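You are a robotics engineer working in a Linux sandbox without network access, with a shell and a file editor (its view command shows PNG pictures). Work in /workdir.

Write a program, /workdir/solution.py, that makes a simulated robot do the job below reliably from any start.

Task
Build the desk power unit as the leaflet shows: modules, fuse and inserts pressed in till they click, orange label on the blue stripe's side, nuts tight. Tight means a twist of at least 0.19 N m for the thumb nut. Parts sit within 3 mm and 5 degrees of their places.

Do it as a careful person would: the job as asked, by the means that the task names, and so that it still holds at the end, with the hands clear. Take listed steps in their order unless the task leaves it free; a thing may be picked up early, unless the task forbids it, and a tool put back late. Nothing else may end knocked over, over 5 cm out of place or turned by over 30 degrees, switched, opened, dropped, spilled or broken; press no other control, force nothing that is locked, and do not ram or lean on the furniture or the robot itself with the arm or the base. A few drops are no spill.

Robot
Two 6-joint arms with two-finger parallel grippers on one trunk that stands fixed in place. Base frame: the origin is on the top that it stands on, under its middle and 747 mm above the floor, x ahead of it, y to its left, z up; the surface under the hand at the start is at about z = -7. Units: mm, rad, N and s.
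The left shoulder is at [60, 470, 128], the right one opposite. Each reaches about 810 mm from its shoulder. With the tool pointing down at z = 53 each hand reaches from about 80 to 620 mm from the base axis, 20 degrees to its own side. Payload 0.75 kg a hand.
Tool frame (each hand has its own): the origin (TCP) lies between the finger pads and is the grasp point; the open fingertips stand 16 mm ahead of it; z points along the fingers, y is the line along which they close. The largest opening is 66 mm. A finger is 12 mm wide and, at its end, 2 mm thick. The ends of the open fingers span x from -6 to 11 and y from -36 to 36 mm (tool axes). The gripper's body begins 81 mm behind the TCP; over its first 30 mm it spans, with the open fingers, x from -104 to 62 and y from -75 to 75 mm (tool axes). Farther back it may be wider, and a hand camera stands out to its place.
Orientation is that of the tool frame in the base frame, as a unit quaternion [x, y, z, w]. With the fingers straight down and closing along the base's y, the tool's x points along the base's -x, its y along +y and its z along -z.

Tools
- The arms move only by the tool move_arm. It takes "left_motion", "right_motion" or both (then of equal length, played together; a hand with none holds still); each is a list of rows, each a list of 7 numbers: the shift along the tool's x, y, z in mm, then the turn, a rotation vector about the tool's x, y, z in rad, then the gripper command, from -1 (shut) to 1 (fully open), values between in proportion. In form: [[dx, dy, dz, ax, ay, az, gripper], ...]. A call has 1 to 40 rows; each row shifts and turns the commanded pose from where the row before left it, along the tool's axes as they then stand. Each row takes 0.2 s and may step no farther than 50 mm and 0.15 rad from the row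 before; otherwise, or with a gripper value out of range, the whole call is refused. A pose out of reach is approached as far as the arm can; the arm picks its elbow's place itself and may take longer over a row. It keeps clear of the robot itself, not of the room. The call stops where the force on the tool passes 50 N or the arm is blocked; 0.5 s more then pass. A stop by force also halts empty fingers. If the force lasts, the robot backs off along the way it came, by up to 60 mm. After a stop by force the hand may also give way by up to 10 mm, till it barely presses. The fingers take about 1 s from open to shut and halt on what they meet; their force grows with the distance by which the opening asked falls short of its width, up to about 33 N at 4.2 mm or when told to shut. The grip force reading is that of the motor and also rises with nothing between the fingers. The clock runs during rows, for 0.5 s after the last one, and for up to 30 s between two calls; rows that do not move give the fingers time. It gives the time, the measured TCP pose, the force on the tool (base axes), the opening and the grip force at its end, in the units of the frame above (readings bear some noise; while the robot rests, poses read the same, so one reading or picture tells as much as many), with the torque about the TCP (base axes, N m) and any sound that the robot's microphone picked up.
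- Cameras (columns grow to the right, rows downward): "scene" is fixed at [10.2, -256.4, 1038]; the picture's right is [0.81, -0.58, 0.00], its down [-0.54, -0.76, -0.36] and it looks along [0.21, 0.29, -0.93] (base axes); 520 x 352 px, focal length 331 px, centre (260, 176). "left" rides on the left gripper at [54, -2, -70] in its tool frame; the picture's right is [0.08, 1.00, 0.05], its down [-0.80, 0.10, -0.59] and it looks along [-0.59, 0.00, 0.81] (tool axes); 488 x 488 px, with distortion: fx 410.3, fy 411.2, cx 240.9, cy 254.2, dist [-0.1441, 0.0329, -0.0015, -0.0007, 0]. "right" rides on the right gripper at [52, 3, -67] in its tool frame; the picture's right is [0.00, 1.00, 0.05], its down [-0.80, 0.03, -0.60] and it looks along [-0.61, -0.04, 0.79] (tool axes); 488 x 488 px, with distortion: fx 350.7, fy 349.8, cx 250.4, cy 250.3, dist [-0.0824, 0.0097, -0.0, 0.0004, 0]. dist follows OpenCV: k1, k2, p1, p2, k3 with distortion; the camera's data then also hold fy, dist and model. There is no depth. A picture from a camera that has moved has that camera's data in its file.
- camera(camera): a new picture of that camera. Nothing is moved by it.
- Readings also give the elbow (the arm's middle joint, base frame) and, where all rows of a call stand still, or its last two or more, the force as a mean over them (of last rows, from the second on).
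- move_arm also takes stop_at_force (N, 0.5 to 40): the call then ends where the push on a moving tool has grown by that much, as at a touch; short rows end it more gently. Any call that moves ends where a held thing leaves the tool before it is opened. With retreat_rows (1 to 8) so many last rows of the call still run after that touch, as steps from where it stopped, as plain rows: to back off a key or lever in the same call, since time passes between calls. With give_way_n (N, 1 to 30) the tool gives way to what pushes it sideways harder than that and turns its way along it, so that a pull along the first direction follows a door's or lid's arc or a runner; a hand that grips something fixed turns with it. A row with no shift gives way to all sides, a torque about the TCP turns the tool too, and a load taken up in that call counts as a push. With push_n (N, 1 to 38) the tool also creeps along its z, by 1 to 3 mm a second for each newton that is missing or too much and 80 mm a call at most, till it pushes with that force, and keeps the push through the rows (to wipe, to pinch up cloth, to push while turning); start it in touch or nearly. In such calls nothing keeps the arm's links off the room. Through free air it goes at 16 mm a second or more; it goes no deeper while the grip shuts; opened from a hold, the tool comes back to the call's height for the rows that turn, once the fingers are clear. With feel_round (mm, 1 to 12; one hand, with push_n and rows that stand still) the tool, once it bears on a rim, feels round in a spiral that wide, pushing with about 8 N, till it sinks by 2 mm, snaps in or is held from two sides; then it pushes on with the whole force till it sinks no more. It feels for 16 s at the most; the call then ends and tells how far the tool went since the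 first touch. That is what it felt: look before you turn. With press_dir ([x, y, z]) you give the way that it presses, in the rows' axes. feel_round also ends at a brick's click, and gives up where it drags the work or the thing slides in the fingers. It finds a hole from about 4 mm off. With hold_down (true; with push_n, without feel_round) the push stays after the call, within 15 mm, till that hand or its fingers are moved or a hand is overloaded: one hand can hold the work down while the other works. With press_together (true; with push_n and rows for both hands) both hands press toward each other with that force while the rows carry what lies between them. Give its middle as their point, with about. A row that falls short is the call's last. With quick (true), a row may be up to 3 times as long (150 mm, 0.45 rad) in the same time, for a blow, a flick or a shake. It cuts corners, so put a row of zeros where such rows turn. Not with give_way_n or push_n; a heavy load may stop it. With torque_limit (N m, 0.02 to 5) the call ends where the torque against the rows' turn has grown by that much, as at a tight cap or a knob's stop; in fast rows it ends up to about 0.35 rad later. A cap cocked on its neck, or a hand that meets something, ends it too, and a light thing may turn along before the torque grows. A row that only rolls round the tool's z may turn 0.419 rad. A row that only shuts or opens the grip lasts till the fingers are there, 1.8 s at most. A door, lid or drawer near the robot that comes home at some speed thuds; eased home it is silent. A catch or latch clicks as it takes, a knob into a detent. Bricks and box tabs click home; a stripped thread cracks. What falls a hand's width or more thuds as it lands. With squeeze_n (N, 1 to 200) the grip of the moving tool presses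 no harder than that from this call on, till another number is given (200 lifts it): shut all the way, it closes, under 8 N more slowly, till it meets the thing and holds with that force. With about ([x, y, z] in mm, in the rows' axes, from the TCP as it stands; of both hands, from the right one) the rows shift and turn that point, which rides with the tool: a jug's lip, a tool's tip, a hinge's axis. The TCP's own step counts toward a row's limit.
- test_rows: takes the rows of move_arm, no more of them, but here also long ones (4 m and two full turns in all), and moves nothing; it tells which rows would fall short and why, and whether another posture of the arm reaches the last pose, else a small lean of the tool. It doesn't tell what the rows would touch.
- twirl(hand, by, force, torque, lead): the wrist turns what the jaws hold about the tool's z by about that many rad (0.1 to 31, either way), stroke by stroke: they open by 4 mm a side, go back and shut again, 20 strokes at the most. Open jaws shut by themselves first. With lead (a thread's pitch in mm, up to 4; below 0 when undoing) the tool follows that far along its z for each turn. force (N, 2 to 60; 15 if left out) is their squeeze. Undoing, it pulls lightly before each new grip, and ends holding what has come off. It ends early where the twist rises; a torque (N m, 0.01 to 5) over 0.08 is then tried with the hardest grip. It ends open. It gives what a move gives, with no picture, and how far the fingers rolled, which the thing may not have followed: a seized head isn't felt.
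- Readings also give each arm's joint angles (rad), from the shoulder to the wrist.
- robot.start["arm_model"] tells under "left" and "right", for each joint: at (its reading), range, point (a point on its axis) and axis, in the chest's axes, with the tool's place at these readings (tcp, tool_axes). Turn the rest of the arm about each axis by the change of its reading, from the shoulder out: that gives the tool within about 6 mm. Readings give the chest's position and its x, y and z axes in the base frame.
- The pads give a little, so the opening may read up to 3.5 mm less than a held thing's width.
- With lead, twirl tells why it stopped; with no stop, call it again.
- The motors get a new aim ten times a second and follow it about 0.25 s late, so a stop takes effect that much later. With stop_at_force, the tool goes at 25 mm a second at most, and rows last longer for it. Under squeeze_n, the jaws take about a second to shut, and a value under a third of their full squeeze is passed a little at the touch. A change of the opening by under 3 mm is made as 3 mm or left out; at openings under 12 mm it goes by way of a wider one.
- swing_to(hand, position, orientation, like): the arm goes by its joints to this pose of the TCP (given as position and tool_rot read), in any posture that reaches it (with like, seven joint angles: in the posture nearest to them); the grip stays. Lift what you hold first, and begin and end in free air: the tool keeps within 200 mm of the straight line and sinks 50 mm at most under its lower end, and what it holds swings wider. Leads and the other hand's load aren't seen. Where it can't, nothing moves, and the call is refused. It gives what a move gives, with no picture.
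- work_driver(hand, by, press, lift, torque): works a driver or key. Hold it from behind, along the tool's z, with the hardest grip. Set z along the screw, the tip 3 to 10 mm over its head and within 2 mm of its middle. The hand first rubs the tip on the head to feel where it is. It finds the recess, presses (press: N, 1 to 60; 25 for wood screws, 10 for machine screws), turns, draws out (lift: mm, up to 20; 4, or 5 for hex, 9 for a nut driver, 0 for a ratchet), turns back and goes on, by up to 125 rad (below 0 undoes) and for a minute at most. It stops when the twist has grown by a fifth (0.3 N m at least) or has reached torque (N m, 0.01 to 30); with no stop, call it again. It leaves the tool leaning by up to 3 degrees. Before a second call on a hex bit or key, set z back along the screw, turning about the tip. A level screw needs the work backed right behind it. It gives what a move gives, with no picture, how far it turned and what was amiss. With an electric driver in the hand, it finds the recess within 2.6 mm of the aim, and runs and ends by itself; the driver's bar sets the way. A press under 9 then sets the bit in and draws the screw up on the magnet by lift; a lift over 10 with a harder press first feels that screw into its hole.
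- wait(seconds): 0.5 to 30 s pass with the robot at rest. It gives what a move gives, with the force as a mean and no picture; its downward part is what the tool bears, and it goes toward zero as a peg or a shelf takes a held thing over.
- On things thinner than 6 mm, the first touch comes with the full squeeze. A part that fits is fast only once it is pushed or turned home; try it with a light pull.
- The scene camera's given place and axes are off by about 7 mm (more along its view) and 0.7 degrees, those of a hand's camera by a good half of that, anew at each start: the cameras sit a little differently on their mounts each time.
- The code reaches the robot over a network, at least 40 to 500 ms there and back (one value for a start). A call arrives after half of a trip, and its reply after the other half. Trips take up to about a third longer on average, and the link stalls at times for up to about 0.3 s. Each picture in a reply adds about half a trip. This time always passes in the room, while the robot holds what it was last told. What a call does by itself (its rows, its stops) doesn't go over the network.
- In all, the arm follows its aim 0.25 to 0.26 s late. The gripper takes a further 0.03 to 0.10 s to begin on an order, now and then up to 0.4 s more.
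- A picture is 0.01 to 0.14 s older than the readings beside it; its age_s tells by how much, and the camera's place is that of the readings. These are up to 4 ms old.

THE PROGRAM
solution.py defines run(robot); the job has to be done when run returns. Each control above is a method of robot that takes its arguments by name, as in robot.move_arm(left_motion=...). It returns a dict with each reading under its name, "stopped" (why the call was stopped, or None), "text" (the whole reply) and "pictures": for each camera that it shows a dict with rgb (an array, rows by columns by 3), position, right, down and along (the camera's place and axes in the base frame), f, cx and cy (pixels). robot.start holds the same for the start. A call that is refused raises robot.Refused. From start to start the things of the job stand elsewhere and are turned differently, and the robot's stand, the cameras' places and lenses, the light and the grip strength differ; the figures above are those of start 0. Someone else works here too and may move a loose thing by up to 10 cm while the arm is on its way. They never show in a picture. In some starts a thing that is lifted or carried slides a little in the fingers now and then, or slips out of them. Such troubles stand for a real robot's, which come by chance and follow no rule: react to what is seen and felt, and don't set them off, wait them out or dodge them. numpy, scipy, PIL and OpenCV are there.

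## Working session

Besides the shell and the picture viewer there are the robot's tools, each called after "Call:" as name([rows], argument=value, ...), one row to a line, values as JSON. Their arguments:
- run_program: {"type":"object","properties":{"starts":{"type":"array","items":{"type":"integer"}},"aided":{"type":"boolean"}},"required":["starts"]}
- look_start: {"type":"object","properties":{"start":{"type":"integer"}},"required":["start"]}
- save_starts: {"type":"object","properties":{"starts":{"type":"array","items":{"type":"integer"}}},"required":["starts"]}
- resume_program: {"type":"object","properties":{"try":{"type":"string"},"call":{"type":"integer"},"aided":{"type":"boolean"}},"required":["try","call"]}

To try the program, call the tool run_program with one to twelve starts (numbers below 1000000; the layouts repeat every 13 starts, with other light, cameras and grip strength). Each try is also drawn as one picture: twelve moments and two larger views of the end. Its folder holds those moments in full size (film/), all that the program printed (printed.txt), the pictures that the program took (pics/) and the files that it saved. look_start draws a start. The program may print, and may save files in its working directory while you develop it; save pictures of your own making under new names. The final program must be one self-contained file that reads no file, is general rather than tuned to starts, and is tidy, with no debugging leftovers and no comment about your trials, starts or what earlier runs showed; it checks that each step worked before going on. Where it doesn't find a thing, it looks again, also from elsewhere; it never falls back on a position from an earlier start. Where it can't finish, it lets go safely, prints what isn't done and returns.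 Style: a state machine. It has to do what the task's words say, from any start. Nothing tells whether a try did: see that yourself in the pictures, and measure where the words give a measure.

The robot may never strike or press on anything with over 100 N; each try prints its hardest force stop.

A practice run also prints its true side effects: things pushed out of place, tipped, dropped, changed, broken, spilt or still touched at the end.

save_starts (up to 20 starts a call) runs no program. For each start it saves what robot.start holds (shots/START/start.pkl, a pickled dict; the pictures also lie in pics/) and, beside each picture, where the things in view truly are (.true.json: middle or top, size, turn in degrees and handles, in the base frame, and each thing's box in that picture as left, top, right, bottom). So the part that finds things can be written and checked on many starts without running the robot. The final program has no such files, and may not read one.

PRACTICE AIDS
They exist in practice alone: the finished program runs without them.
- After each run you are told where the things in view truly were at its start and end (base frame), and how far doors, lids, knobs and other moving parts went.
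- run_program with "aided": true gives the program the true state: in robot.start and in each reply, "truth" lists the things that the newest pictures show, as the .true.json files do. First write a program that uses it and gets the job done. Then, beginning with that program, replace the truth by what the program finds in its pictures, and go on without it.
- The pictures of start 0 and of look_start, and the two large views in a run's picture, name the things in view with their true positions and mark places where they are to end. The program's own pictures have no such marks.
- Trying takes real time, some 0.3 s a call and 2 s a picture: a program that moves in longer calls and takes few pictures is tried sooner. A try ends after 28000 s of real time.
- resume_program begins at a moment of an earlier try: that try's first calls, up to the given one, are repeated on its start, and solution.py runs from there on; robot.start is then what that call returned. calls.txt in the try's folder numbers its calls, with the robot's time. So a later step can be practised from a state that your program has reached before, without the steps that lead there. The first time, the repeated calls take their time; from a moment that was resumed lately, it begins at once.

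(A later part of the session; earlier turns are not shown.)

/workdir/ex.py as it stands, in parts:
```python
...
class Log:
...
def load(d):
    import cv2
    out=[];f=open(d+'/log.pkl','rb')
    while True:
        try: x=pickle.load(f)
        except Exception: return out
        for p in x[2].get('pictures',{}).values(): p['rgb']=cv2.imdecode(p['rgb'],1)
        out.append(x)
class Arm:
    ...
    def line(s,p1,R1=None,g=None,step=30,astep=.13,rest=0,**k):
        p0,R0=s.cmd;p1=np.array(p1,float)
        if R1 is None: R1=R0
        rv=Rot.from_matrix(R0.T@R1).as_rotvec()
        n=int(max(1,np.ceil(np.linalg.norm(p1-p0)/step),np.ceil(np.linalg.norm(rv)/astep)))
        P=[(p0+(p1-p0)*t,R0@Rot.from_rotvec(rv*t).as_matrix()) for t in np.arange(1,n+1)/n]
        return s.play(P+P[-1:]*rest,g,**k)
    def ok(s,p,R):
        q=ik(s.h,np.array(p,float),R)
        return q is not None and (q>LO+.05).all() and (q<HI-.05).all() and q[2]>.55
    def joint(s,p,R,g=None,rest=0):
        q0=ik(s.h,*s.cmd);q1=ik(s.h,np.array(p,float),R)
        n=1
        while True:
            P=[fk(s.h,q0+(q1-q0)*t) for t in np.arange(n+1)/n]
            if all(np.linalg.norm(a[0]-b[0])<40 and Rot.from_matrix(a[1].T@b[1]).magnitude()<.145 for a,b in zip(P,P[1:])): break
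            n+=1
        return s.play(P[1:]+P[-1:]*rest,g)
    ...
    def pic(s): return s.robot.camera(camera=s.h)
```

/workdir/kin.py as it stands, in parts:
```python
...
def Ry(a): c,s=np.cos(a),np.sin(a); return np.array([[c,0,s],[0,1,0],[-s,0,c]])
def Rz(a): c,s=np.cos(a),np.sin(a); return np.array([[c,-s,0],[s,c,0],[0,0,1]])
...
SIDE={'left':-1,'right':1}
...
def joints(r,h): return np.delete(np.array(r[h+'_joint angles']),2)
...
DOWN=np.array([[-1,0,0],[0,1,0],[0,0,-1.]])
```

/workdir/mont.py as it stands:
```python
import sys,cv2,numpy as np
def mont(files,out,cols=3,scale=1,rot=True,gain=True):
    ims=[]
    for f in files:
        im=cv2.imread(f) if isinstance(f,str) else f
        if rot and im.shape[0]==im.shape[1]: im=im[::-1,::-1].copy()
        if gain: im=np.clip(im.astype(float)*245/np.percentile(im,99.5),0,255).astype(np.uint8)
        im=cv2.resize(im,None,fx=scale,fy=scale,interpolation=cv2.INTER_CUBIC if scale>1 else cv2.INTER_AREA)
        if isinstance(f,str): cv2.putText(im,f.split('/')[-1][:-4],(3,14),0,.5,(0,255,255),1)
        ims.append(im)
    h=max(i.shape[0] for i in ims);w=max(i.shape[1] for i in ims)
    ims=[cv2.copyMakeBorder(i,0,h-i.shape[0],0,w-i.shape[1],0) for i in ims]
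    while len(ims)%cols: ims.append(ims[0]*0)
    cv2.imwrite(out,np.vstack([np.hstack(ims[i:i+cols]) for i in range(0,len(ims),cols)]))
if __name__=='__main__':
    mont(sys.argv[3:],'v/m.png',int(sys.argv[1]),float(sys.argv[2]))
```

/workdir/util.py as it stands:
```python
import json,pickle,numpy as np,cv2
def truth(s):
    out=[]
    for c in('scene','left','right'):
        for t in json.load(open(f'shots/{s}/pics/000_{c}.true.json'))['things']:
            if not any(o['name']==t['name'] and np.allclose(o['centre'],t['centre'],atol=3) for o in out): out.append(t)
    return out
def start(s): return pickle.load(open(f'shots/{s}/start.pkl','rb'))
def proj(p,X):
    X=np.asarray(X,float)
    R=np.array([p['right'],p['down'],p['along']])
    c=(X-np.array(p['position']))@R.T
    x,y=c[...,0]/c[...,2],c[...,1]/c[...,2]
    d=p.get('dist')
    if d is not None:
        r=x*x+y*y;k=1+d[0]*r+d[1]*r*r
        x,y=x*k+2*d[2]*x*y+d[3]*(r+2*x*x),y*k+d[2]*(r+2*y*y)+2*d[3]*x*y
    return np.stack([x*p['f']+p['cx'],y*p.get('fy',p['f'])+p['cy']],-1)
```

View /workdir/v/m.png

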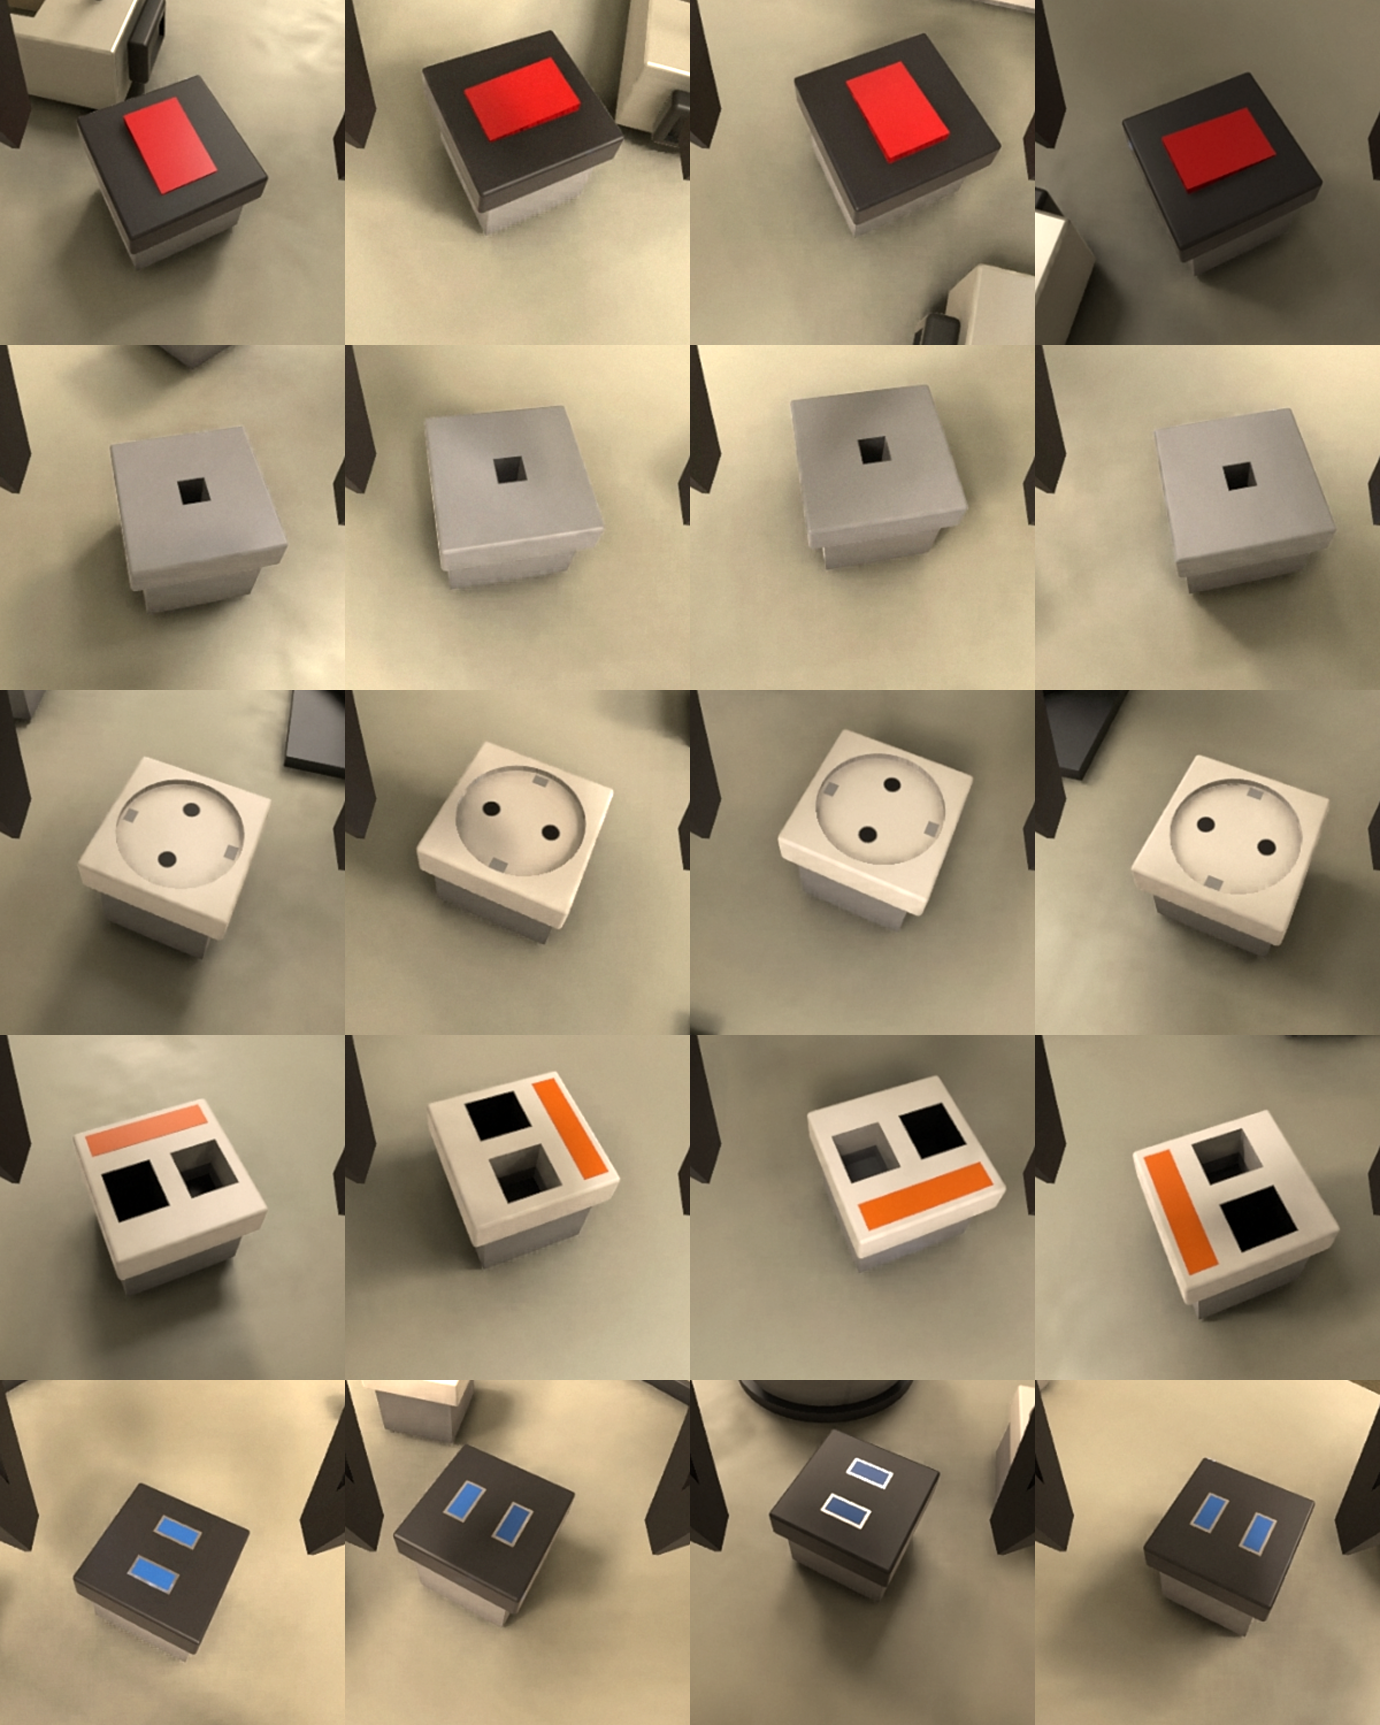

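View /workdir/v/m2.png

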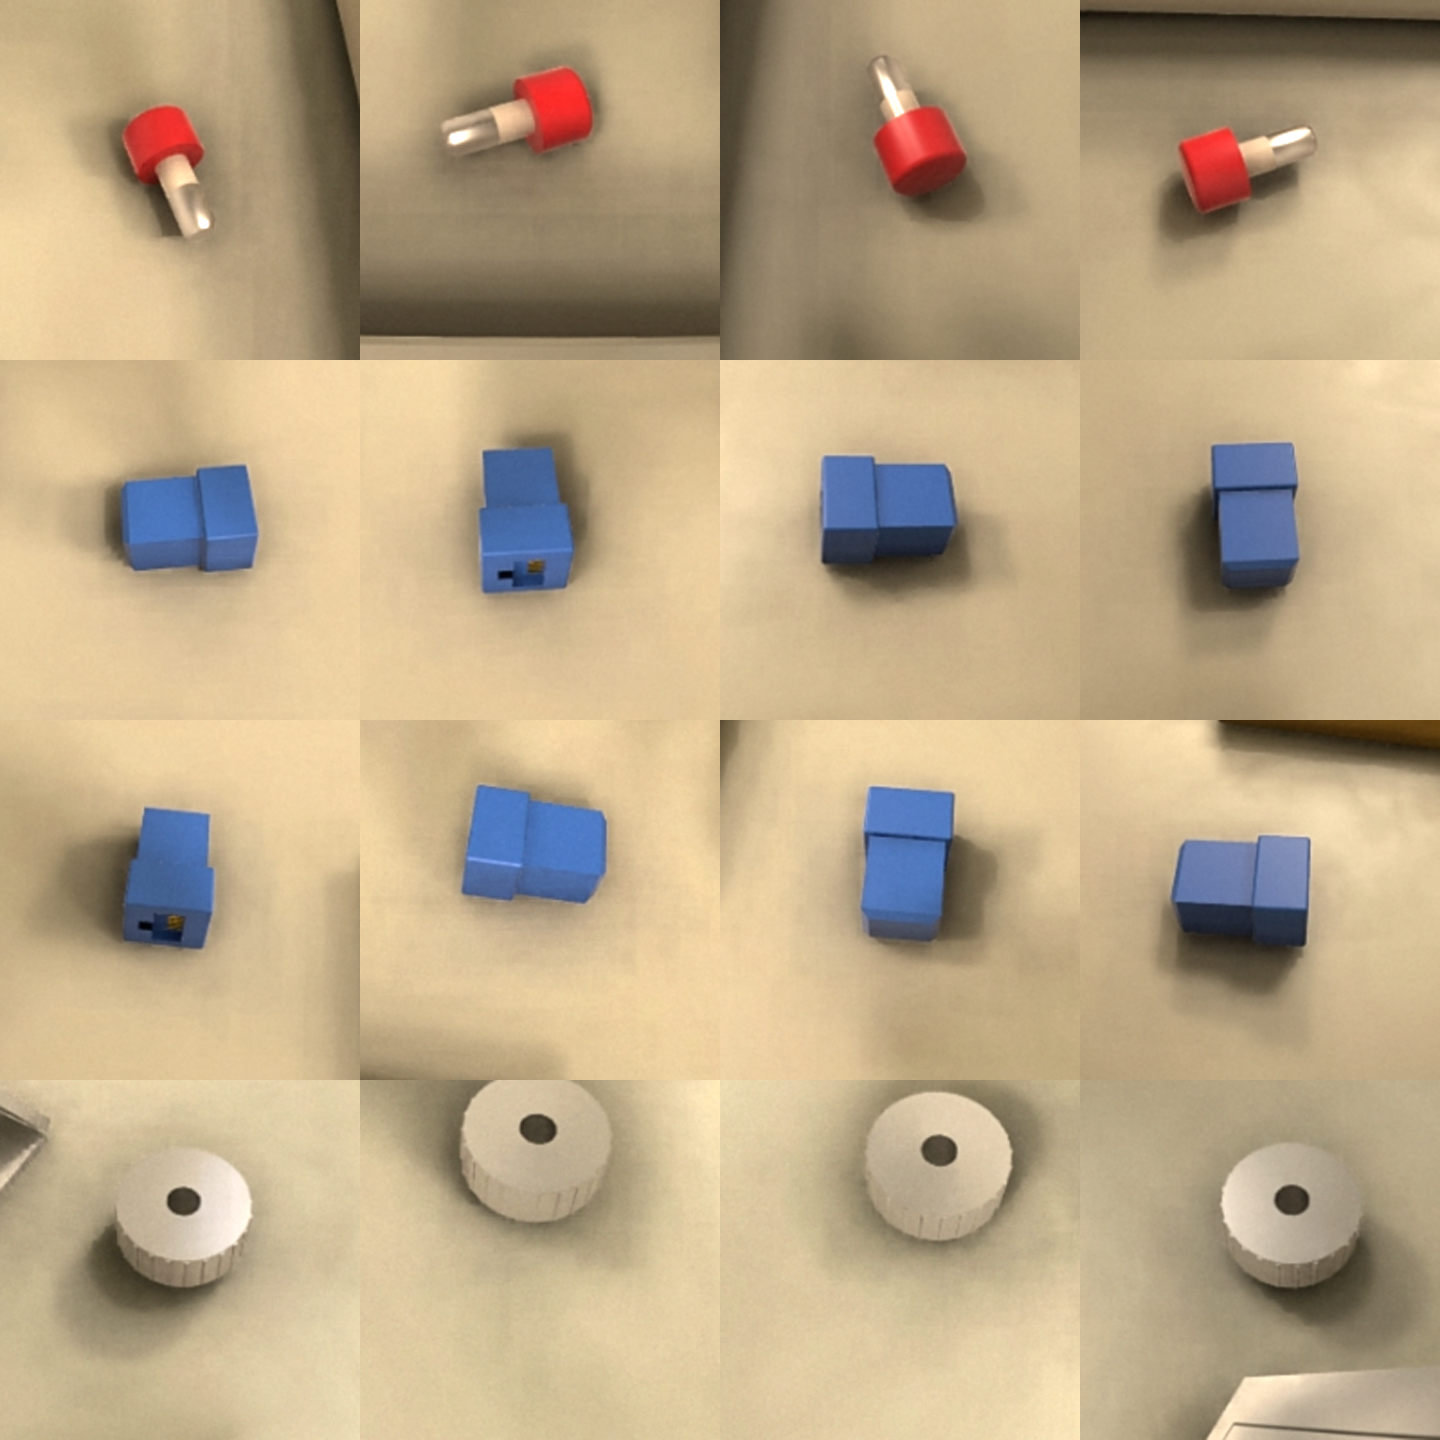

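```bash
cd /workdir; python3 -c "
import pickle
from mont import mont
G=pickle.load(open('/tmp/G.pkl','rb'))
mont(G['socket trough'][:3]+G['cover frame'][:3],'v/m.png',3,1)
"
cat > solution.py <<'E'
import sys; sys.path.insert(0,'/workdir')
from ex import *
def run(robot):
    robot=Log(robot)
    A={h:Arm(robot,h) for h in('left','right')}
    park={'left':([300,470,250],DOWN),'right':([300,-470,250],DOWN)}
    for h in A: A[h].joint(*park[h])
    P=Ry(-np.radians(35))@DOWN
    for h,pts in(('right',[(510,-105,110),(545,-40,175),(505,-5,105)]),('left',[(505,55,110),(540,60,180)])):
        a=A[h]
        a.joint([430,pts[0][1],230],P)
        for p in pts:
            print(a.ok(p,P));a.joint(p,P,rest=2);a.pic()
        a.joint([400,pts[0][1],230],P)
        s=-SIDE[h]
        for g in(1,.3,-.4,-1):
            a.line(a.cmd[0],g=g,rest=5);print(a.r[h+'_finger_gap']);a.pic()
        a.line(a.cmd[0],g=1,rest=5)
        for p,yaw,pit in [((340,s*100,150),0,0),((340,s*20,150),0,0),((330,s*80,250),0,15),((300,s*120,80),0,-20),((360,s*120,120),0,20),((360,s*150,120),-s*90,0),((360,s*100,200),-s*90,0),((360,s*100,150),-s*180,0),((360,s*100,150),s*90,0),((360,s*100,150),s*45,20),((300,s*100,150),-s*45,0),((270,s*100,90),0,0),((270,s*150,80),-s*90,0)]:
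            R=Rz(np.radians(yaw))@Ry(np.radians(pit))@DOWN
            if a.ok(p,R): a.joint(p,R,rest=2);a.pic();robot.camera(camera='scene')
            else: print('skip',p,yaw,pit)
        a.line([300,s*200,250]);a.joint(*park[h])
E
```

```text
(no output)
```

Call:
run_program(starts=[0], aided=true)

```text
start 0: the program crashed; ended at 11 s after 5 calls; force stops 0; side effects: none; picture: runs/005_start0/film.png
truly, at the start (base frame, mm): socket trough middle [366.0, -21.0, 25.0], turned -91.0 degrees; cover frame middle [276.0, -41.0, -1.0], turned -90.0 degrees; switch module middle [433.0, 171.0, 16.0], turned -51.0 degrees; fuse module middle [340.0, 400.0, 15.0], turned 49.0 degrees; socket module middle [239.0, 330.0, 15.0], turned 171.0 degrees; socket module middle [141.0, -7.0, 15.0], turned 27.0 degrees; data module middle [155.0, 222.0, 15.0], turned -85.0 degrees; charger module middle [95.0, -87.0, 15.0], turned -168.0 degrees; fuse carrier middle [443.0, -106.0, 2.0], turned -71.0 degrees; network insert middle [250.0, -279.0, 2.0], turned 4.0 degrees; network insert middle [454.0, -342.0, 2.0], turned -122.0 degrees; thumb nut middle [532.0, 267.0, 0.0], turned -74.0 degrees; thumb nut middle [73.0, -252.0, 0.0], turned -60.0 degrees; parts holder middle [412.0, -261.0, 1.0], turned -124.0 degrees; leaflet middle [616.0, 27.0, 121.0], turned -90.0 degrees
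truly, at the end (base frame, mm): socket trough middle [366.0, -21.0, 25.0], turned -91.0 degrees; cover frame middle [276.0, -41.0, -1.0], turned -90.0 degrees; switch module middle [433.0, 171.0, 16.0], turned -51.0 degrees; fuse module middle [340.0, 400.0, 15.0], turned 49.0 degrees; socket module middle [239.0, 330.0, 15.0], turned 171.0 degrees; socket module middle [141.0, -7.0, 15.0], turned 27.0 degrees; data module middle [155.0, 222.0, 15.0], turned -85.0 degrees; charger module middle [95.0, -87.0, 15.0], turned -168.0 degrees; network insert middle [250.0, -279.0, 2.0], turned 4.0 degrees; network insert middle [454.0, -342.0, 2.0], turned -122.0 degrees; thumb nut middle [532.0, 267.0, 0.0], turned -74.0 degrees; thumb nut middle [73.0, -252.0, 0.0], turned -60.0 degrees; leaflet middle [616.0, 27.0, 121.0], turned -90.0 degrees; parts holder middle [412.0, -261.0, 1.0], turned -124.0 degrees; two-way radio middle [599.0, 486.0, 79.0], turned -41.0 degrees
True
False
Traceback (most recent call last):
  File "solution.py", line 13, in run
    print(a.ok(p,P));a.joint(p,P,rest=2);a.pic()
                     ~~~~~~~^^^^^^^^^^^^
  File "/workdir/ex.py", line 50, in joint
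    P=[fk(s.h,q0+(q1-q0)*t) for t in np.arange(n+1)/n]
                  ~~^~~
TypeError: unsupported operand type(s) for -: 'NoneType' and 'float'
```

View /workdir/v/m.png

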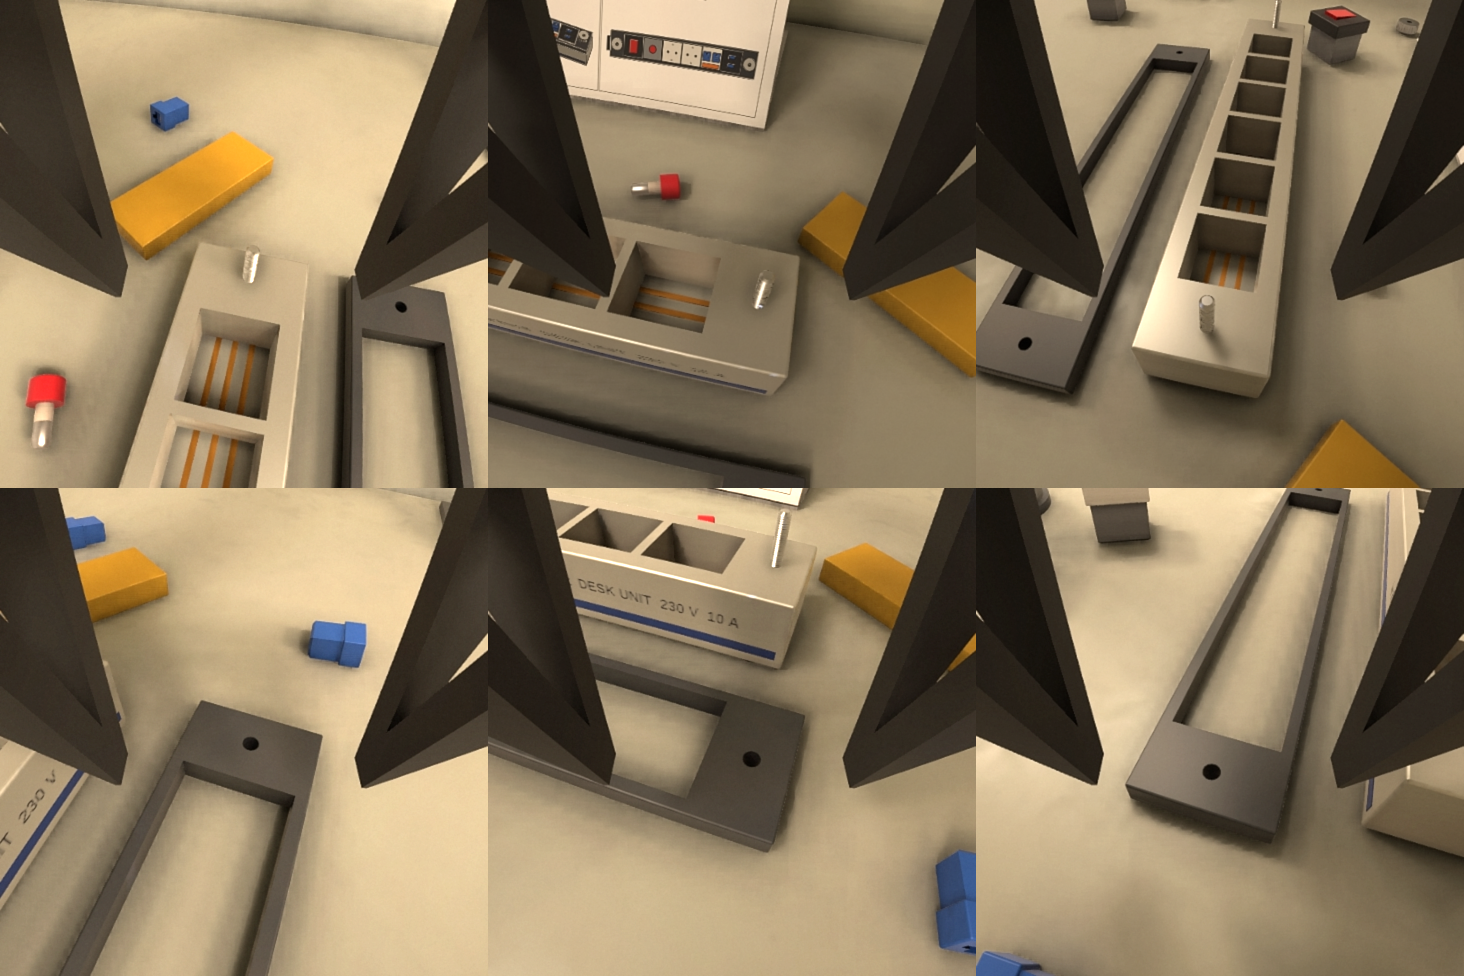

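```bash
cd /workdir; python3 - <<'E'
s=open('solution.py').read()
s=s.replace("print(a.ok(p,P));a.joint(p,P,rest=2);a.pic()","Q=Rz(SIDE[h]*.3)@Ry(-np.radians(50))@DOWN\n            if a.ok(p,Q): a.joint(p,Q,rest=2);a.pic()\n            else: print('far',p)")
s=s.replace("[(510,-105,110),(545,-40,175),(505,-5,105)]","[(510,-110,75),(510,-65,75),(545,-5,150),(505,-5,80)]").replace("[(505,55,110),(540,60,180)]","[(505,55,80),(540,40,160)]")
open('solution.py','w').write(s)
E
```

```text
(no output)
```

Call:
run_program(starts=[0], aided=true)

```text
start 0: the program ran to its end; ended at 139 s after 118 calls; force stops 0; side effects: none; picture: runs/006_start0/film.png
truly, at the start (base frame, mm): socket trough middle [366.0, -21.0, 25.0], turned -91.0 degrees; cover frame middle [276.0, -41.0, -1.0], turned -90.0 degrees; switch module middle [433.0, 171.0, 16.0], turned -51.0 degrees; fuse module middle [340.0, 400.0, 15.0], turned 49.0 degrees; socket module middle [239.0, 330.0, 15.0], turned 171.0 degrees; socket module middle [141.0, -7.0, 15.0], turned 27.0 degrees; data module middle [155.0, 222.0, 15.0], turned -85.0 degrees; charger module middle [95.0, -87.0, 15.0], turned -168.0 degrees; fuse carrier middle [443.0, -106.0, 2.0], turned -71.0 degrees; network insert middle [250.0, -279.0, 2.0], turned 4.0 degrees; network insert middle [454.0, -342.0, 2.0], turned -122.0 degrees; thumb nut middle [532.0, 267.0, 0.0], turned -74.0 degrees; thumb nut middle [73.0, -252.0, 0.0], turned -60.0 degrees; parts holder middle [412.0, -261.0, 1.0], turned -124.0 degrees; leaflet middle [616.0, 27.0, 121.0], turned -90.0 degrees
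truly, at the end (base frame, mm): socket trough middle [366.0, -21.0, 25.0], turned -91.0 degrees; cover frame middle [276.0, -41.0, -1.0], turned -90.0 degrees; switch module middle [433.0, 171.0, 16.0], turned -51.0 degrees; fuse module middle [340.0, 400.0, 15.0], turned 49.0 degrees; socket module middle [239.0, 330.0, 15.0], turned 171.0 degrees; socket module middle [141.0, -7.0, 15.0], turned 27.0 degrees; data module middle [155.0, 222.0, 15.0], turned -85.0 degrees; charger module middle [95.0, -87.0, 15.0], turned -168.0 degrees; fuse carrier middle [443.0, -106.0, 2.0], turned -71.0 degrees; network insert middle [250.0, -279.0, 2.0], turned 4.0 degrees; network insert middle [454.0, -342.0, 2.0], turned -122.0 degrees; thumb nut middle [532.0, 267.0, 0.0], turned -74.0 degrees; thumb nut middle [73.0, -252.0, 0.0], turned -60.0 degrees; parts holder middle [412.0, -261.0, 1.0], turned -124.0 degrees; two-way radio middle [599.0, 486.0, 79.0], turned -41.0 degrees
66.0
43.1
20.1
0.0
66.0
43.1
20.1
0.0
```

```bash
cd /workdir; d=$(ls -d runs/*|tail -1); ls $d/pics/*.png | xargs -n1 basename | tr '\n' ' '; python3 mont.py 2 1.6 $(ls $d/pics/*right.png | sed -n 2,5p)
```

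```text
000_left.png 000_right.png 000_scene.png 007_right.png 009_right.png 011_right.png 013_right.png 017_right.png 020_right.png 022_right.png 024_right.png 028_right.png 029_scene.png 031_right.png 032_scene.png 034_right.png 035_scene.png 037_right.png 038_scene.png 040_right.png 041_scene.png 043_right.png 044_scene.png 046_right.png 047_scene.png 049_right.png 050_scene.png 053_right.png 054_scene.png 056_right.png 057_scene.png 059_right.png 060_scene.png 062_right.png 063_scene.png 065_right.png 066_scene.png 072_left.png 074_left.png 078_left.png 080_left.png 083_left.png 085_left.png 089_left.png 090_scene.png 092_left.png 093_scene.png 095_left.png 096_scene.png 098_left.png 099_scene.png 101_left.png 102_scene.png 104_left.png 105_scene.png 107_left.png 108_scene.png 110_left.png 111_scene.png 114_left.png 115_scene.png 117_left.png 118_scene.png 120_left.png 121_scene.png 123_left.png 124_scene.png 126_left.png 127_scene.png 
```

View /workdir/v/m.png

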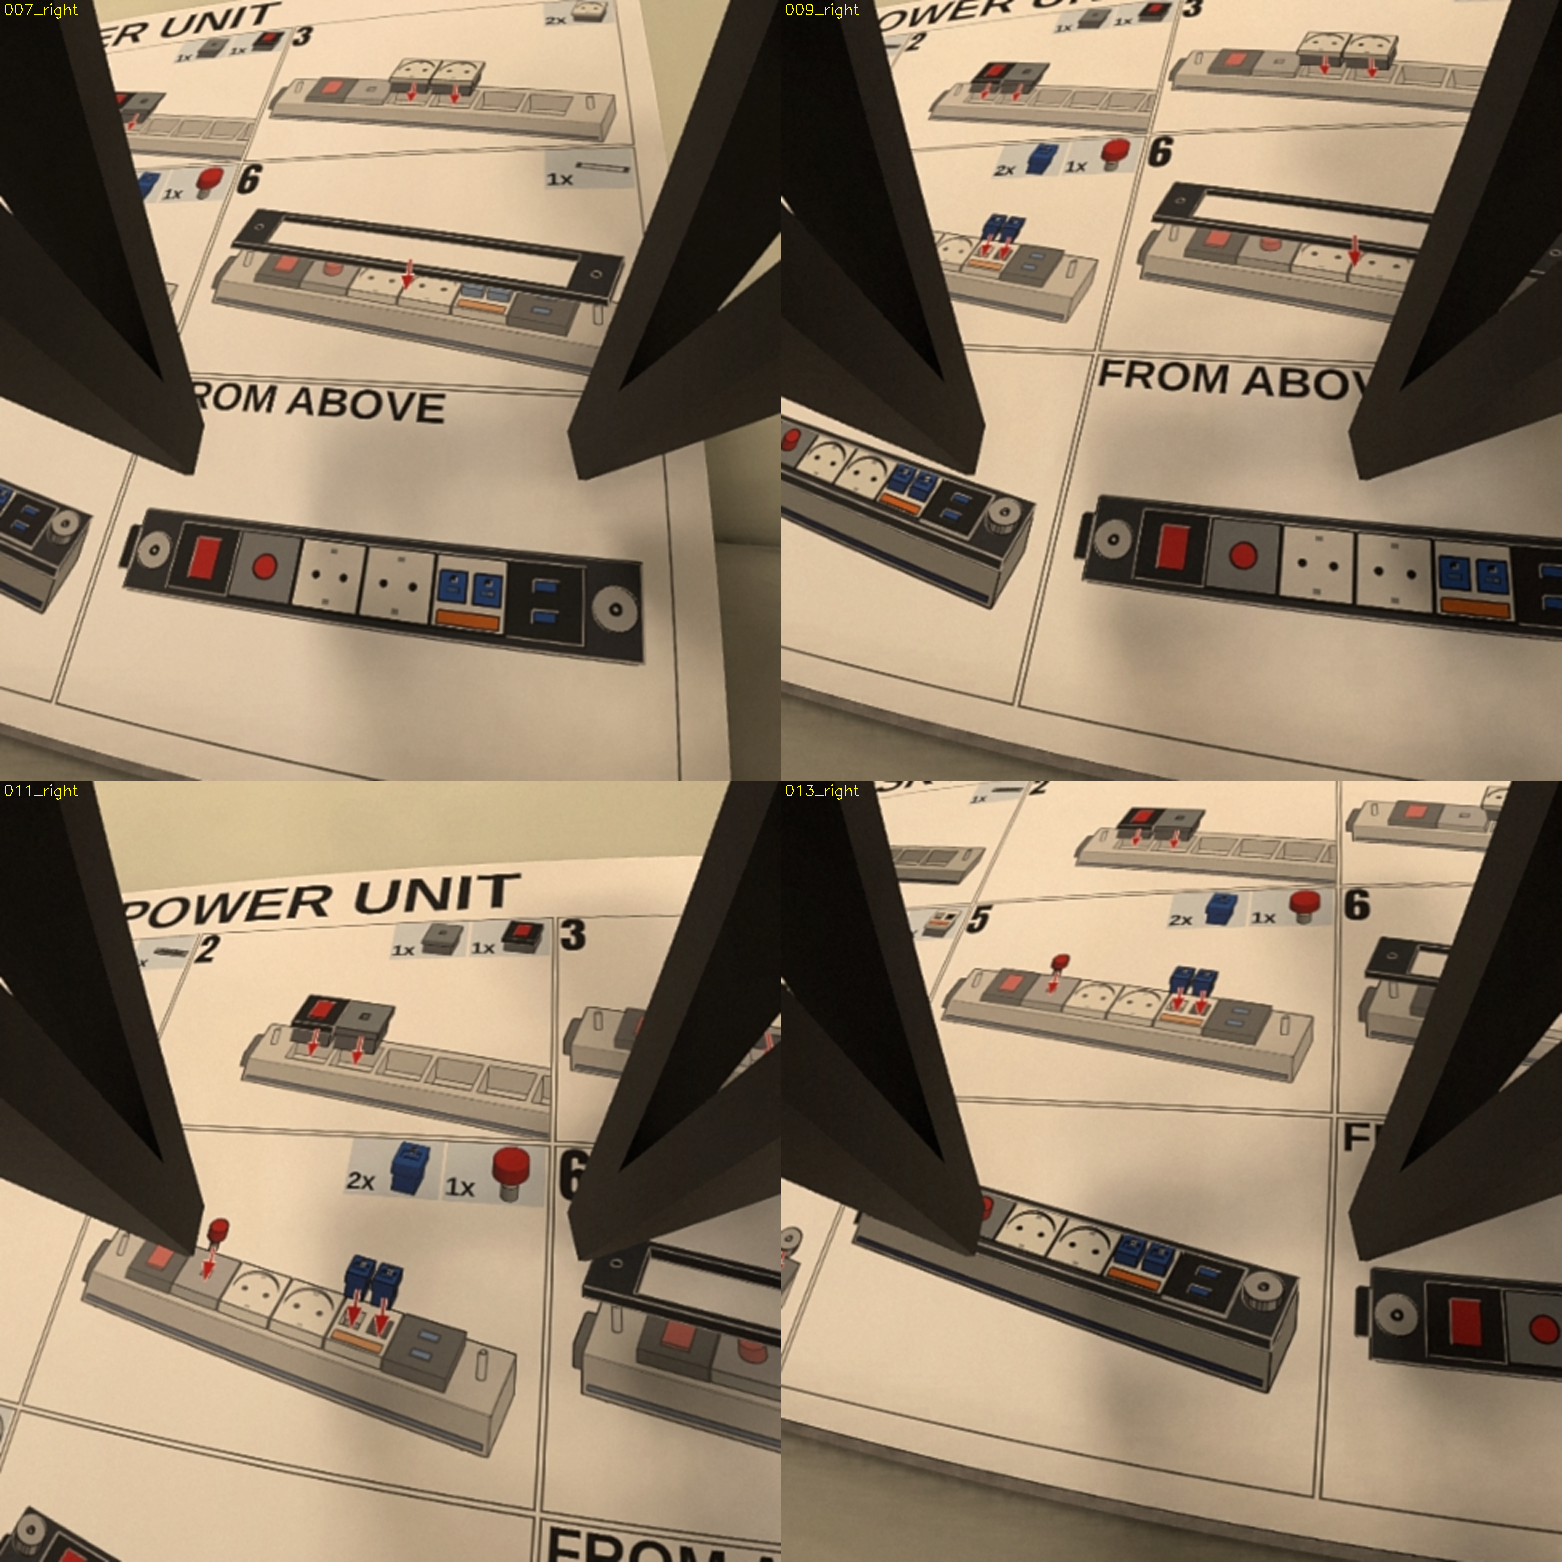

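```bash
cd /workdir
cat > /tmp/b.py <<'E'
import sys; sys.path.insert(0,'/workdir')
from ex import *
from util import *
from scipy.optimize import least_squares
import itertools
np.set_printoptions(precision=1,suppress=True,linewidth=170)
C=np.array(list(itertools.product((-.5,.5),repeat=3)))
def campose(p,T):
    T=[t for t in T if 'box' in t and t['tilt'] in(0,180) and min(t['box'])>0 and max(t['box'])<487 and t['name']!='leaflet']
    if len(T)<3: return None
    R0=np.array([p['right'],p['down'],p['along']]).T
    def f(x):
        R=Rot.from_rotvec(x[3:]).as_matrix()@R0
        q={**p,'position':p['position']+x[:3],'right':R[:,0],'down':R[:,1],'along':R[:,2]}
        o=[]
        for t in T:
            u=proj(q,(C*t['size'])@Rz(np.radians(t['yaw'])).T+t['centre'])
            o+=list(np.r_[u.min(0),u.max(0)]-t['box'])
        return np.r_[o,x[:3]/15,x[3:]/.1]
    s=least_squares(f,np.zeros(6),loss='soft_l1',x_scale=[1,1,1,.01,.01,.01])
    return s.x,np.sqrt((s.fun**2).mean()),len(T)
for d in('runs/004_start0','runs/006_start0'):
  for n,k,r in load(d):
    if n=='move_arm': last=r
    if n=='camera' and k['camera']!='scene':
        h=k['camera'];p=r['pictures'][h];o=campose(p,r['truth'])
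        if o:
            x=o[0];t=np.array(last[h+'_position'])
            print(h,np.degrees(joints(last,h)),'dcam',x[:3],'dtcp',x[:3]+np.cross(x[3:],t-p['position']),'rot',np.degrees(x[3:]),'%.1f'%o[1],o[2])
E
python3 /tmp/b.py
```

```text
(no output)
```

```bash
cd /workdir; python3 -c "
from ex import *
L=load('runs/006_start0')
c=[r for n,k,r in L if n=='camera']
print(c[10]['truth'][:3]); print(c[10]['pictures'].keys())
"; python3 - <<'E'
import re
s=open('/tmp/b.py').read()
s=s[:s.index("for d in(")]+'''
for i in range(20):
    st=start(i)
    for h in('left','right'):
        p=st['pictures'][h];o=campose(p,json.load(open(f'shots/{i}/pics/000_{h}.true.json'))['things'])
        if o:
            x=o[0];t=np.array(st[h+'_position'])
            print(i,h,np.degrees(joints(st,h)),'dcam',x[:3],'dtcp',x[:3]+np.cross(x[3:],t-p['position']),'rot',np.degrees(x[3:]),'%.1f'%o[1],o[2])
'''
s=s.replace("min(t['box'])>0 and max(t['box'])<487","min(t['box'])>-60 and max(t['box'])<540").replace("len(T)<3","len(T)<2")
open('/tmp/b.py','w').write(s)
E
python3 /tmp/b.py
```

```text
[{'name': 'socket trough', 'centre': [366.0, -21.0, 25.0], 'size': [347.0, 57.0, 64.0], 'yaw': -91.0, 'tilt': 0, 'foot_top_z': [-7.0, 57.0]}, {'name': 'cover frame', 'centre': [276.0, -41.0, -1.0], 'size': [338.0, 57.0, 12.0], 'yaw': -90.0, 'tilt': 0, 'foot_top_z': [-7.0, 5.0]}, {'name': 'switch module', 'centre': [433.0, 171.0, 16.0], 'size': [44.0, 44.0, 46.0], 'yaw': -51.0, 'tilt': 0, 'foot_top_z': [-7.0, 39.0]}]
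dict_keys(['right'])
0 left [51.8 15.2 72.2  0.1 93.5 51.5] dcam [-39.2 171.1   6.7] dtcp [-35.7 132.4   7.9] rot [-27.8  -2.7  -4.3] 5.6 4
0 right [53.1 21.7 62.5  0.  96.7 52.9] dcam [-50.4 -42.   59.3] dtcp [-45.3 -27.4  62.4] rot [ 9.3 -4.1  4. ] 9.2 3
1 left [51.8 15.1 71.7  0.  94.1 51.4] dcam [243.7 122.2  24.8] dtcp [191.3  88.  -18.3] rot [-25.   44.8  -5.2] 19.5 5
1 right [51.4 12.5 75.2  0.  93.  51. ] dcam [   9.9 -108.7  116.7] dtcp [ -2.  -82.4 105.5] rot [16.8 10.2  6. ] 52.7 5
2 left [ 55.8  39.3  31.8   0.1 110.1  55.5] dcam [ 0.1 52.6 81.6] dtcp [-7.9 33.9 76.6] rot [-10.3   6.6  -8.4] 87.2 3
2 right [29.2 -4.  91.1 -0.1 93.7 29. ] dcam [ 63.3 -59.3  51.2] dtcp [ 47.1 -46.9  39.2] rot [12.5 13.6 -3. ] 23.6 6
3 left [38.8 -0.4 92.4  0.1 88.8 38.7] dcam [ 92.7 196.8   6.8] dtcp [ 67.6 151.5  -8.2] rot [-33.5  20.5  -6. ] 17.6 5
3 right [52.5 19.5 65.6  0.1 95.8 52.2] dcam [ 36.1 -79.4  -7.5] dtcp [ 26.6 -53.9 -15.2] rot [18.5  7.9  3.3] 10.4 2
4 left [53.9 26.1 56.2  0.  98.7 53.5] dcam [ 39.6   6.4 103.2] dtcp [28.9 -2.5 96. ] rot [-6.5  8.5 -0.9] 13.0 3
4 right [50.2  5.6 76.8  0.  98.3 49.8] dcam [ -57.9 -139.1   48.3] dtcp [ -46.9 -111.6   52.6] rot [20.1 -8.8  4.5] 10.7 3
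5 left [ 56.2  42.6  26.3   0.  112.2  55.9] dcam [48.5 24.  46.1] dtcp [36.  20.8 37.8] rot [-2.9 10.4  0.4] 15.6 5
5 right [ 36.5  -8.4  77.9   0.  111.3  36.3] dcam [ 292.9 -193.3   -6.5] dtcp [ 240.1 -172.8  -43.1] rot [19.  41.3 -4.2] 26.8 3
6 left [51.8 14.9 73.   0.  93.1 51.4] dcam [  4.3 126.3  47.6] dtcp [ 2.1 97.6 43.8] rot [-23.8   1.6   1.7] 9.6 3
6 right [ 51.2  13.7  64.8   0.  102.5  50.9] dcam [ 325.3 -163.1  -73.5] dtcp [ 252.6 -133.6 -132.3] rot [25.7 57.6 -2.9] 11.9 4
7 left [ 55.6  36.9  37.3   0.  107.   55.3] dcam [224.7 -12.8  80.3] dtcp [176.9 -17.3  48.2] rot [-3.6 38.1  0. ] 46.9 4
7 right [ 37.6  -4.9  82.6  -0.2 103.2  37.4] dcam [ -1.2 -87.5  12.7] dtcp [ -7.1 -66.6   6.5] rot [19.6  4.4 -4. ] 8.2 5
8 left [51.2 11.8 77.5  0.  91.7 50.9] dcam [ 85.8   9.5 121.3] dtcp [ 63.5   5.1 104.6] rot [-6.  18.2  3.3] 11.4 4
8 right [53.  21.4 63.4  0.  96.  52.8] dcam [ 0.4 41.4 78.6] dtcp [-1.9 39.2 77. ] rot [ 0.3  1.6 -2.7] 25.6 4
9 left [ 55.8  38.2  34.3   0.  108.6  55.4] dcam [144.8 -22.5  62.2] dtcp [107.3 -21.9  36.8] rot [-0.9 30.   2. ] 18.9 4
9 right [26.2  0.  86.1 -0.1 94.8 26.1] dcam [  75.  -197.7  -61.4] dtcp [  59.3 -145.6  -77. ] rot [38.2 13.1  5.3] 18.9 4
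10 left [ 55.1  32.7  45.    0.  103.2  54.7] dcam [187.7  36.1  19.2] dtcp [140.1  25.9 -13.6] rot [-7.  37.3 -1.5] 43.3 4
10 right [22.6  5.8 85.5 -0.1 89.6 22.4] dcam [  66.9 -160.1  -56.8] dtcp [  46.4 -119.1  -71.4] rot [37.2 17.1 -4.3] 23.3 3
11 left [52.5 18.8 66.   0.  96.3 52.1] dcam [-14.8 193.3  15.2] dtcp [-11.  151.9  18. ] rot [-27.8  -3.1  -7.2] 20.5 4
11 right [39.4  2.  84.   0.  94.9 39.1] dcam [202.9 -81.5  11.4] dtcp [157.4 -64.  -22.9] rot [12.7 35.7  1.4] 22.6 4
12 left [49.5  1.5 79.5  0.  99.8 49.4] dcam [15.6 67.9 69.2] dtcp [ 6.3 51.5 61.4] rot [-13.6   7.5   0.5] 21.6 6
12 right [ 56.5  45.8  20.6   0.  114.5  56.3] dcam [ 92.4 130.3  99. ] dtcp [ 62.3 119.1  78. ] rot [-8.5 24.2 -0.8] 12.0 2
13 left [40.9  7.9 82.2  0.1 90.8 40.6] dcam [-39.  122.5  80.9] dtcp [-41.   97.   80.2] rot [-23.    1.6   4.5] 34.3 7
13 right [ 52.3  18.8  60.3  -0.1 101.8  52.1] dcam [ -30.7 -142.1   -2.7] dtcp [ -24.6 -110.1    1.5] rot [23.2 -5.   4.6] 7.6 3
14 left [51.6 14.1 73.1  0.  93.8 51.2] dcam [246.3  82.2   7.4] dtcp [189.4  55.8 -29.2] rot [-18.4  46.2  -4.7] 17.1 5
14 right [53.3 23.  59.8  0.  98.2 53.1] dcam [193.8  -0.   71.8] dtcp [148.2   3.6  36.7] rot [ 1.9 38.3  1.6] 32.7 5
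15 left [ 63.2  34.3  40.6   0.1 106.1  62.9] dcam [ 64.9 -15.   86.9] dtcp [ 46.8 -10.1  74.4] rot [-0.8 14.5  6.9] 15.8 5
15 right [20.9 -2.2 87.  -0.1 96.1 20.7] dcam [  77.8 -176.     3.1] dtcp [  54.9 -140.4  -15.7] rot [31.2 18.  -4. ] 23.0 5
16 left [39.4  2.1 89.4  0.1 89.4 39.2] dcam [ 90.4 213.3   7.6] dtcp [ 67.2 163.2  -9.7] rot [-36.8  19.4  -6.8] 15.2 5
16 right [ 54.7  31.   47.3   0.  102.8  54.4] dcam [-33.7 -64.8  -3.7] dtcp [-31.6 -48.3  -2.6] rot [13.4 -1.7 -0.4] 8.7 2
17 left [ 54.6  32.3  40.1   0.1 108.5  54.2] dcam [ 8.8 20.6 22.9] dtcp [ 9.9 15.9 22.9] rot [-7.1 -1.6  4.4] 14.9 3
17 right [ 38.6  -0.3  80.6   0.  100.6  38.4] dcam [ -31.6 -219.2  -12.4] dtcp [ -20.1 -174.6   -9.2] rot [28.  -7.9  9.6] 11.4 4
18 left [ 63.8  38.4  34.    0.  108.6  63.4] dcam [  72.  -138.    39.2] dtcp [  52.5 -105.2   30.4] rot [23.  14.9  4.6] 19.0 4
18 right [ 36.3  -8.9  76.3   0.  113.4  36.1] dcam [ 120.8 -227.6 -170.1] dtcp [  97.4 -181.9 -184.5] rot [37.2 19.1  0.4] 15.3 4
19 left [41.   8.3 82.2  0.  90.5 40.7] dcam [-6.  81.3 39.9] dtcp [-4.3 62.7 41.6] rot [-14.3  -1.4  -0. ] 32.1 5
19 right [53.2 22.8 61.1  0.  97.  53. ] dcam [ 270.5 -184.6  -31. ] dtcp [ 209.5 -147.6  -76.7] rot [34.8 51.9 -4.4] 23.1 4
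```

```bash
cd /workdir; cat > solution.py <<'E'
import sys; sys.path.insert(0,'/workdir')
from ex import *
def run(robot):
    t0=time.time()
    robot=Log(robot)
    A={h:Arm(robot,h) for h in('left','right')}
    for h in A:
        a=A[h];s=-SIDE[h]
        a.joint([420,s*560,260],DOWN)
        for g in(1,.3,-.4):
            a.line(a.cmd[0],g=g,rest=1);print(a.r[h+'_finger_gap']);a.pic()
        a.line(a.cmd[0],g=1)
    robot.camera(camera='scene')
    l,r=A['left'],A['right']
    r.joint([260,-170,170],DOWN)
    l.joint([260,40,320],Rz(-np.pi/2)@Ry(-np.radians(54))@DOWN,rest=2)
    for y in(0,90,-90):
        r.joint([260,-170,170],Rz(np.radians(y))@DOWN,rest=1);l.pic()
    print(time.time()-t0)
E
```

```text
(no output)
```

Call:
run_program(starts=[10], aided=true)

```text
start 10: the program ran to its end; ended at 41 s after 25 calls; force stops 0; side effects: none; picture: runs/007_start10/film.png
truly, at the start (base frame, mm): socket trough middle [350.0, 30.0, 23.0], turned -93.0 degrees; cover frame middle [247.0, 4.0, -4.0], turned -97.0 degrees; switch module middle [496.0, 365.0, 13.0], turned -151.0 degrees; fuse module middle [461.0, 25.0, 12.0], turned 61.0 degrees; socket module middle [152.0, -254.0, 12.0], turned -34.0 degrees; socket module middle [461.0, 285.0, 12.0], turned -170.0 degrees; data module middle [292.0, -262.0, 12.0], turned 144.0 degrees; charger module middle [217.0, 304.0, 12.0], turned 82.0 degrees; fuse carrier middle [368.0, -198.0, -1.0], turned -155.0 degrees; network insert middle [321.0, -212.0, -1.0], turned -9.0 degrees; network insert middle [86.0, -67.0, -1.0], turned 62.0 degrees; thumb nut middle [429.0, 367.0, -3.0], turned -120.0 degrees; thumb nut middle [533.0, -250.0, -3.0], turned -12.0 degrees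; parts holder middle [394.0, -342.0, -2.0], turned -94.0 degrees; leaflet middle [629.0, 13.0, 116.0], turned -95.0 degrees
truly, at the end (base frame, mm): socket trough middle [350.0, 30.0, 23.0], turned -93.0 degrees; cover frame middle [247.0, 4.0, -4.0], turned -97.0 degrees; switch module middle [496.0, 365.0, 13.0], turned -151.0 degrees; fuse module middle [461.0, 25.0, 12.0], turned 61.0 degrees; socket module middle [152.0, -254.0, 12.0], turned -34.0 degrees; data module middle [292.0, -262.0, 12.0], turned 144.0 degrees; charger module middle [217.0, 304.0, 12.0], turned 82.0 degrees; fuse carrier middle [368.0, -198.0, -1.0], turned -155.0 degrees; network insert middle [321.0, -212.0, -1.0], turned -9.0 degrees; network insert middle [86.0, -67.0, -1.0], turned 62.0 degrees; thumb nut middle [533.0, -250.0, -3.0], turned -12.0 degrees; parts holder middle [394.0, -342.0, -2.0], turned -94.0 degrees; leaflet middle [629.0, 13.0, 116.0], turned -95.0 degrees
66.0
43.0
20.0
66.0
43.0
20.0
23.797632932662964
```

```bash
cd /workdir; d=$(ls -d runs/*|tail -1); python3 mont.py 3 1.1 $(ls $d/pics/*right.png | sed -n 2,4p) $(ls $d/pics/*left.png | tail -3)
```

```text
(no output)
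```

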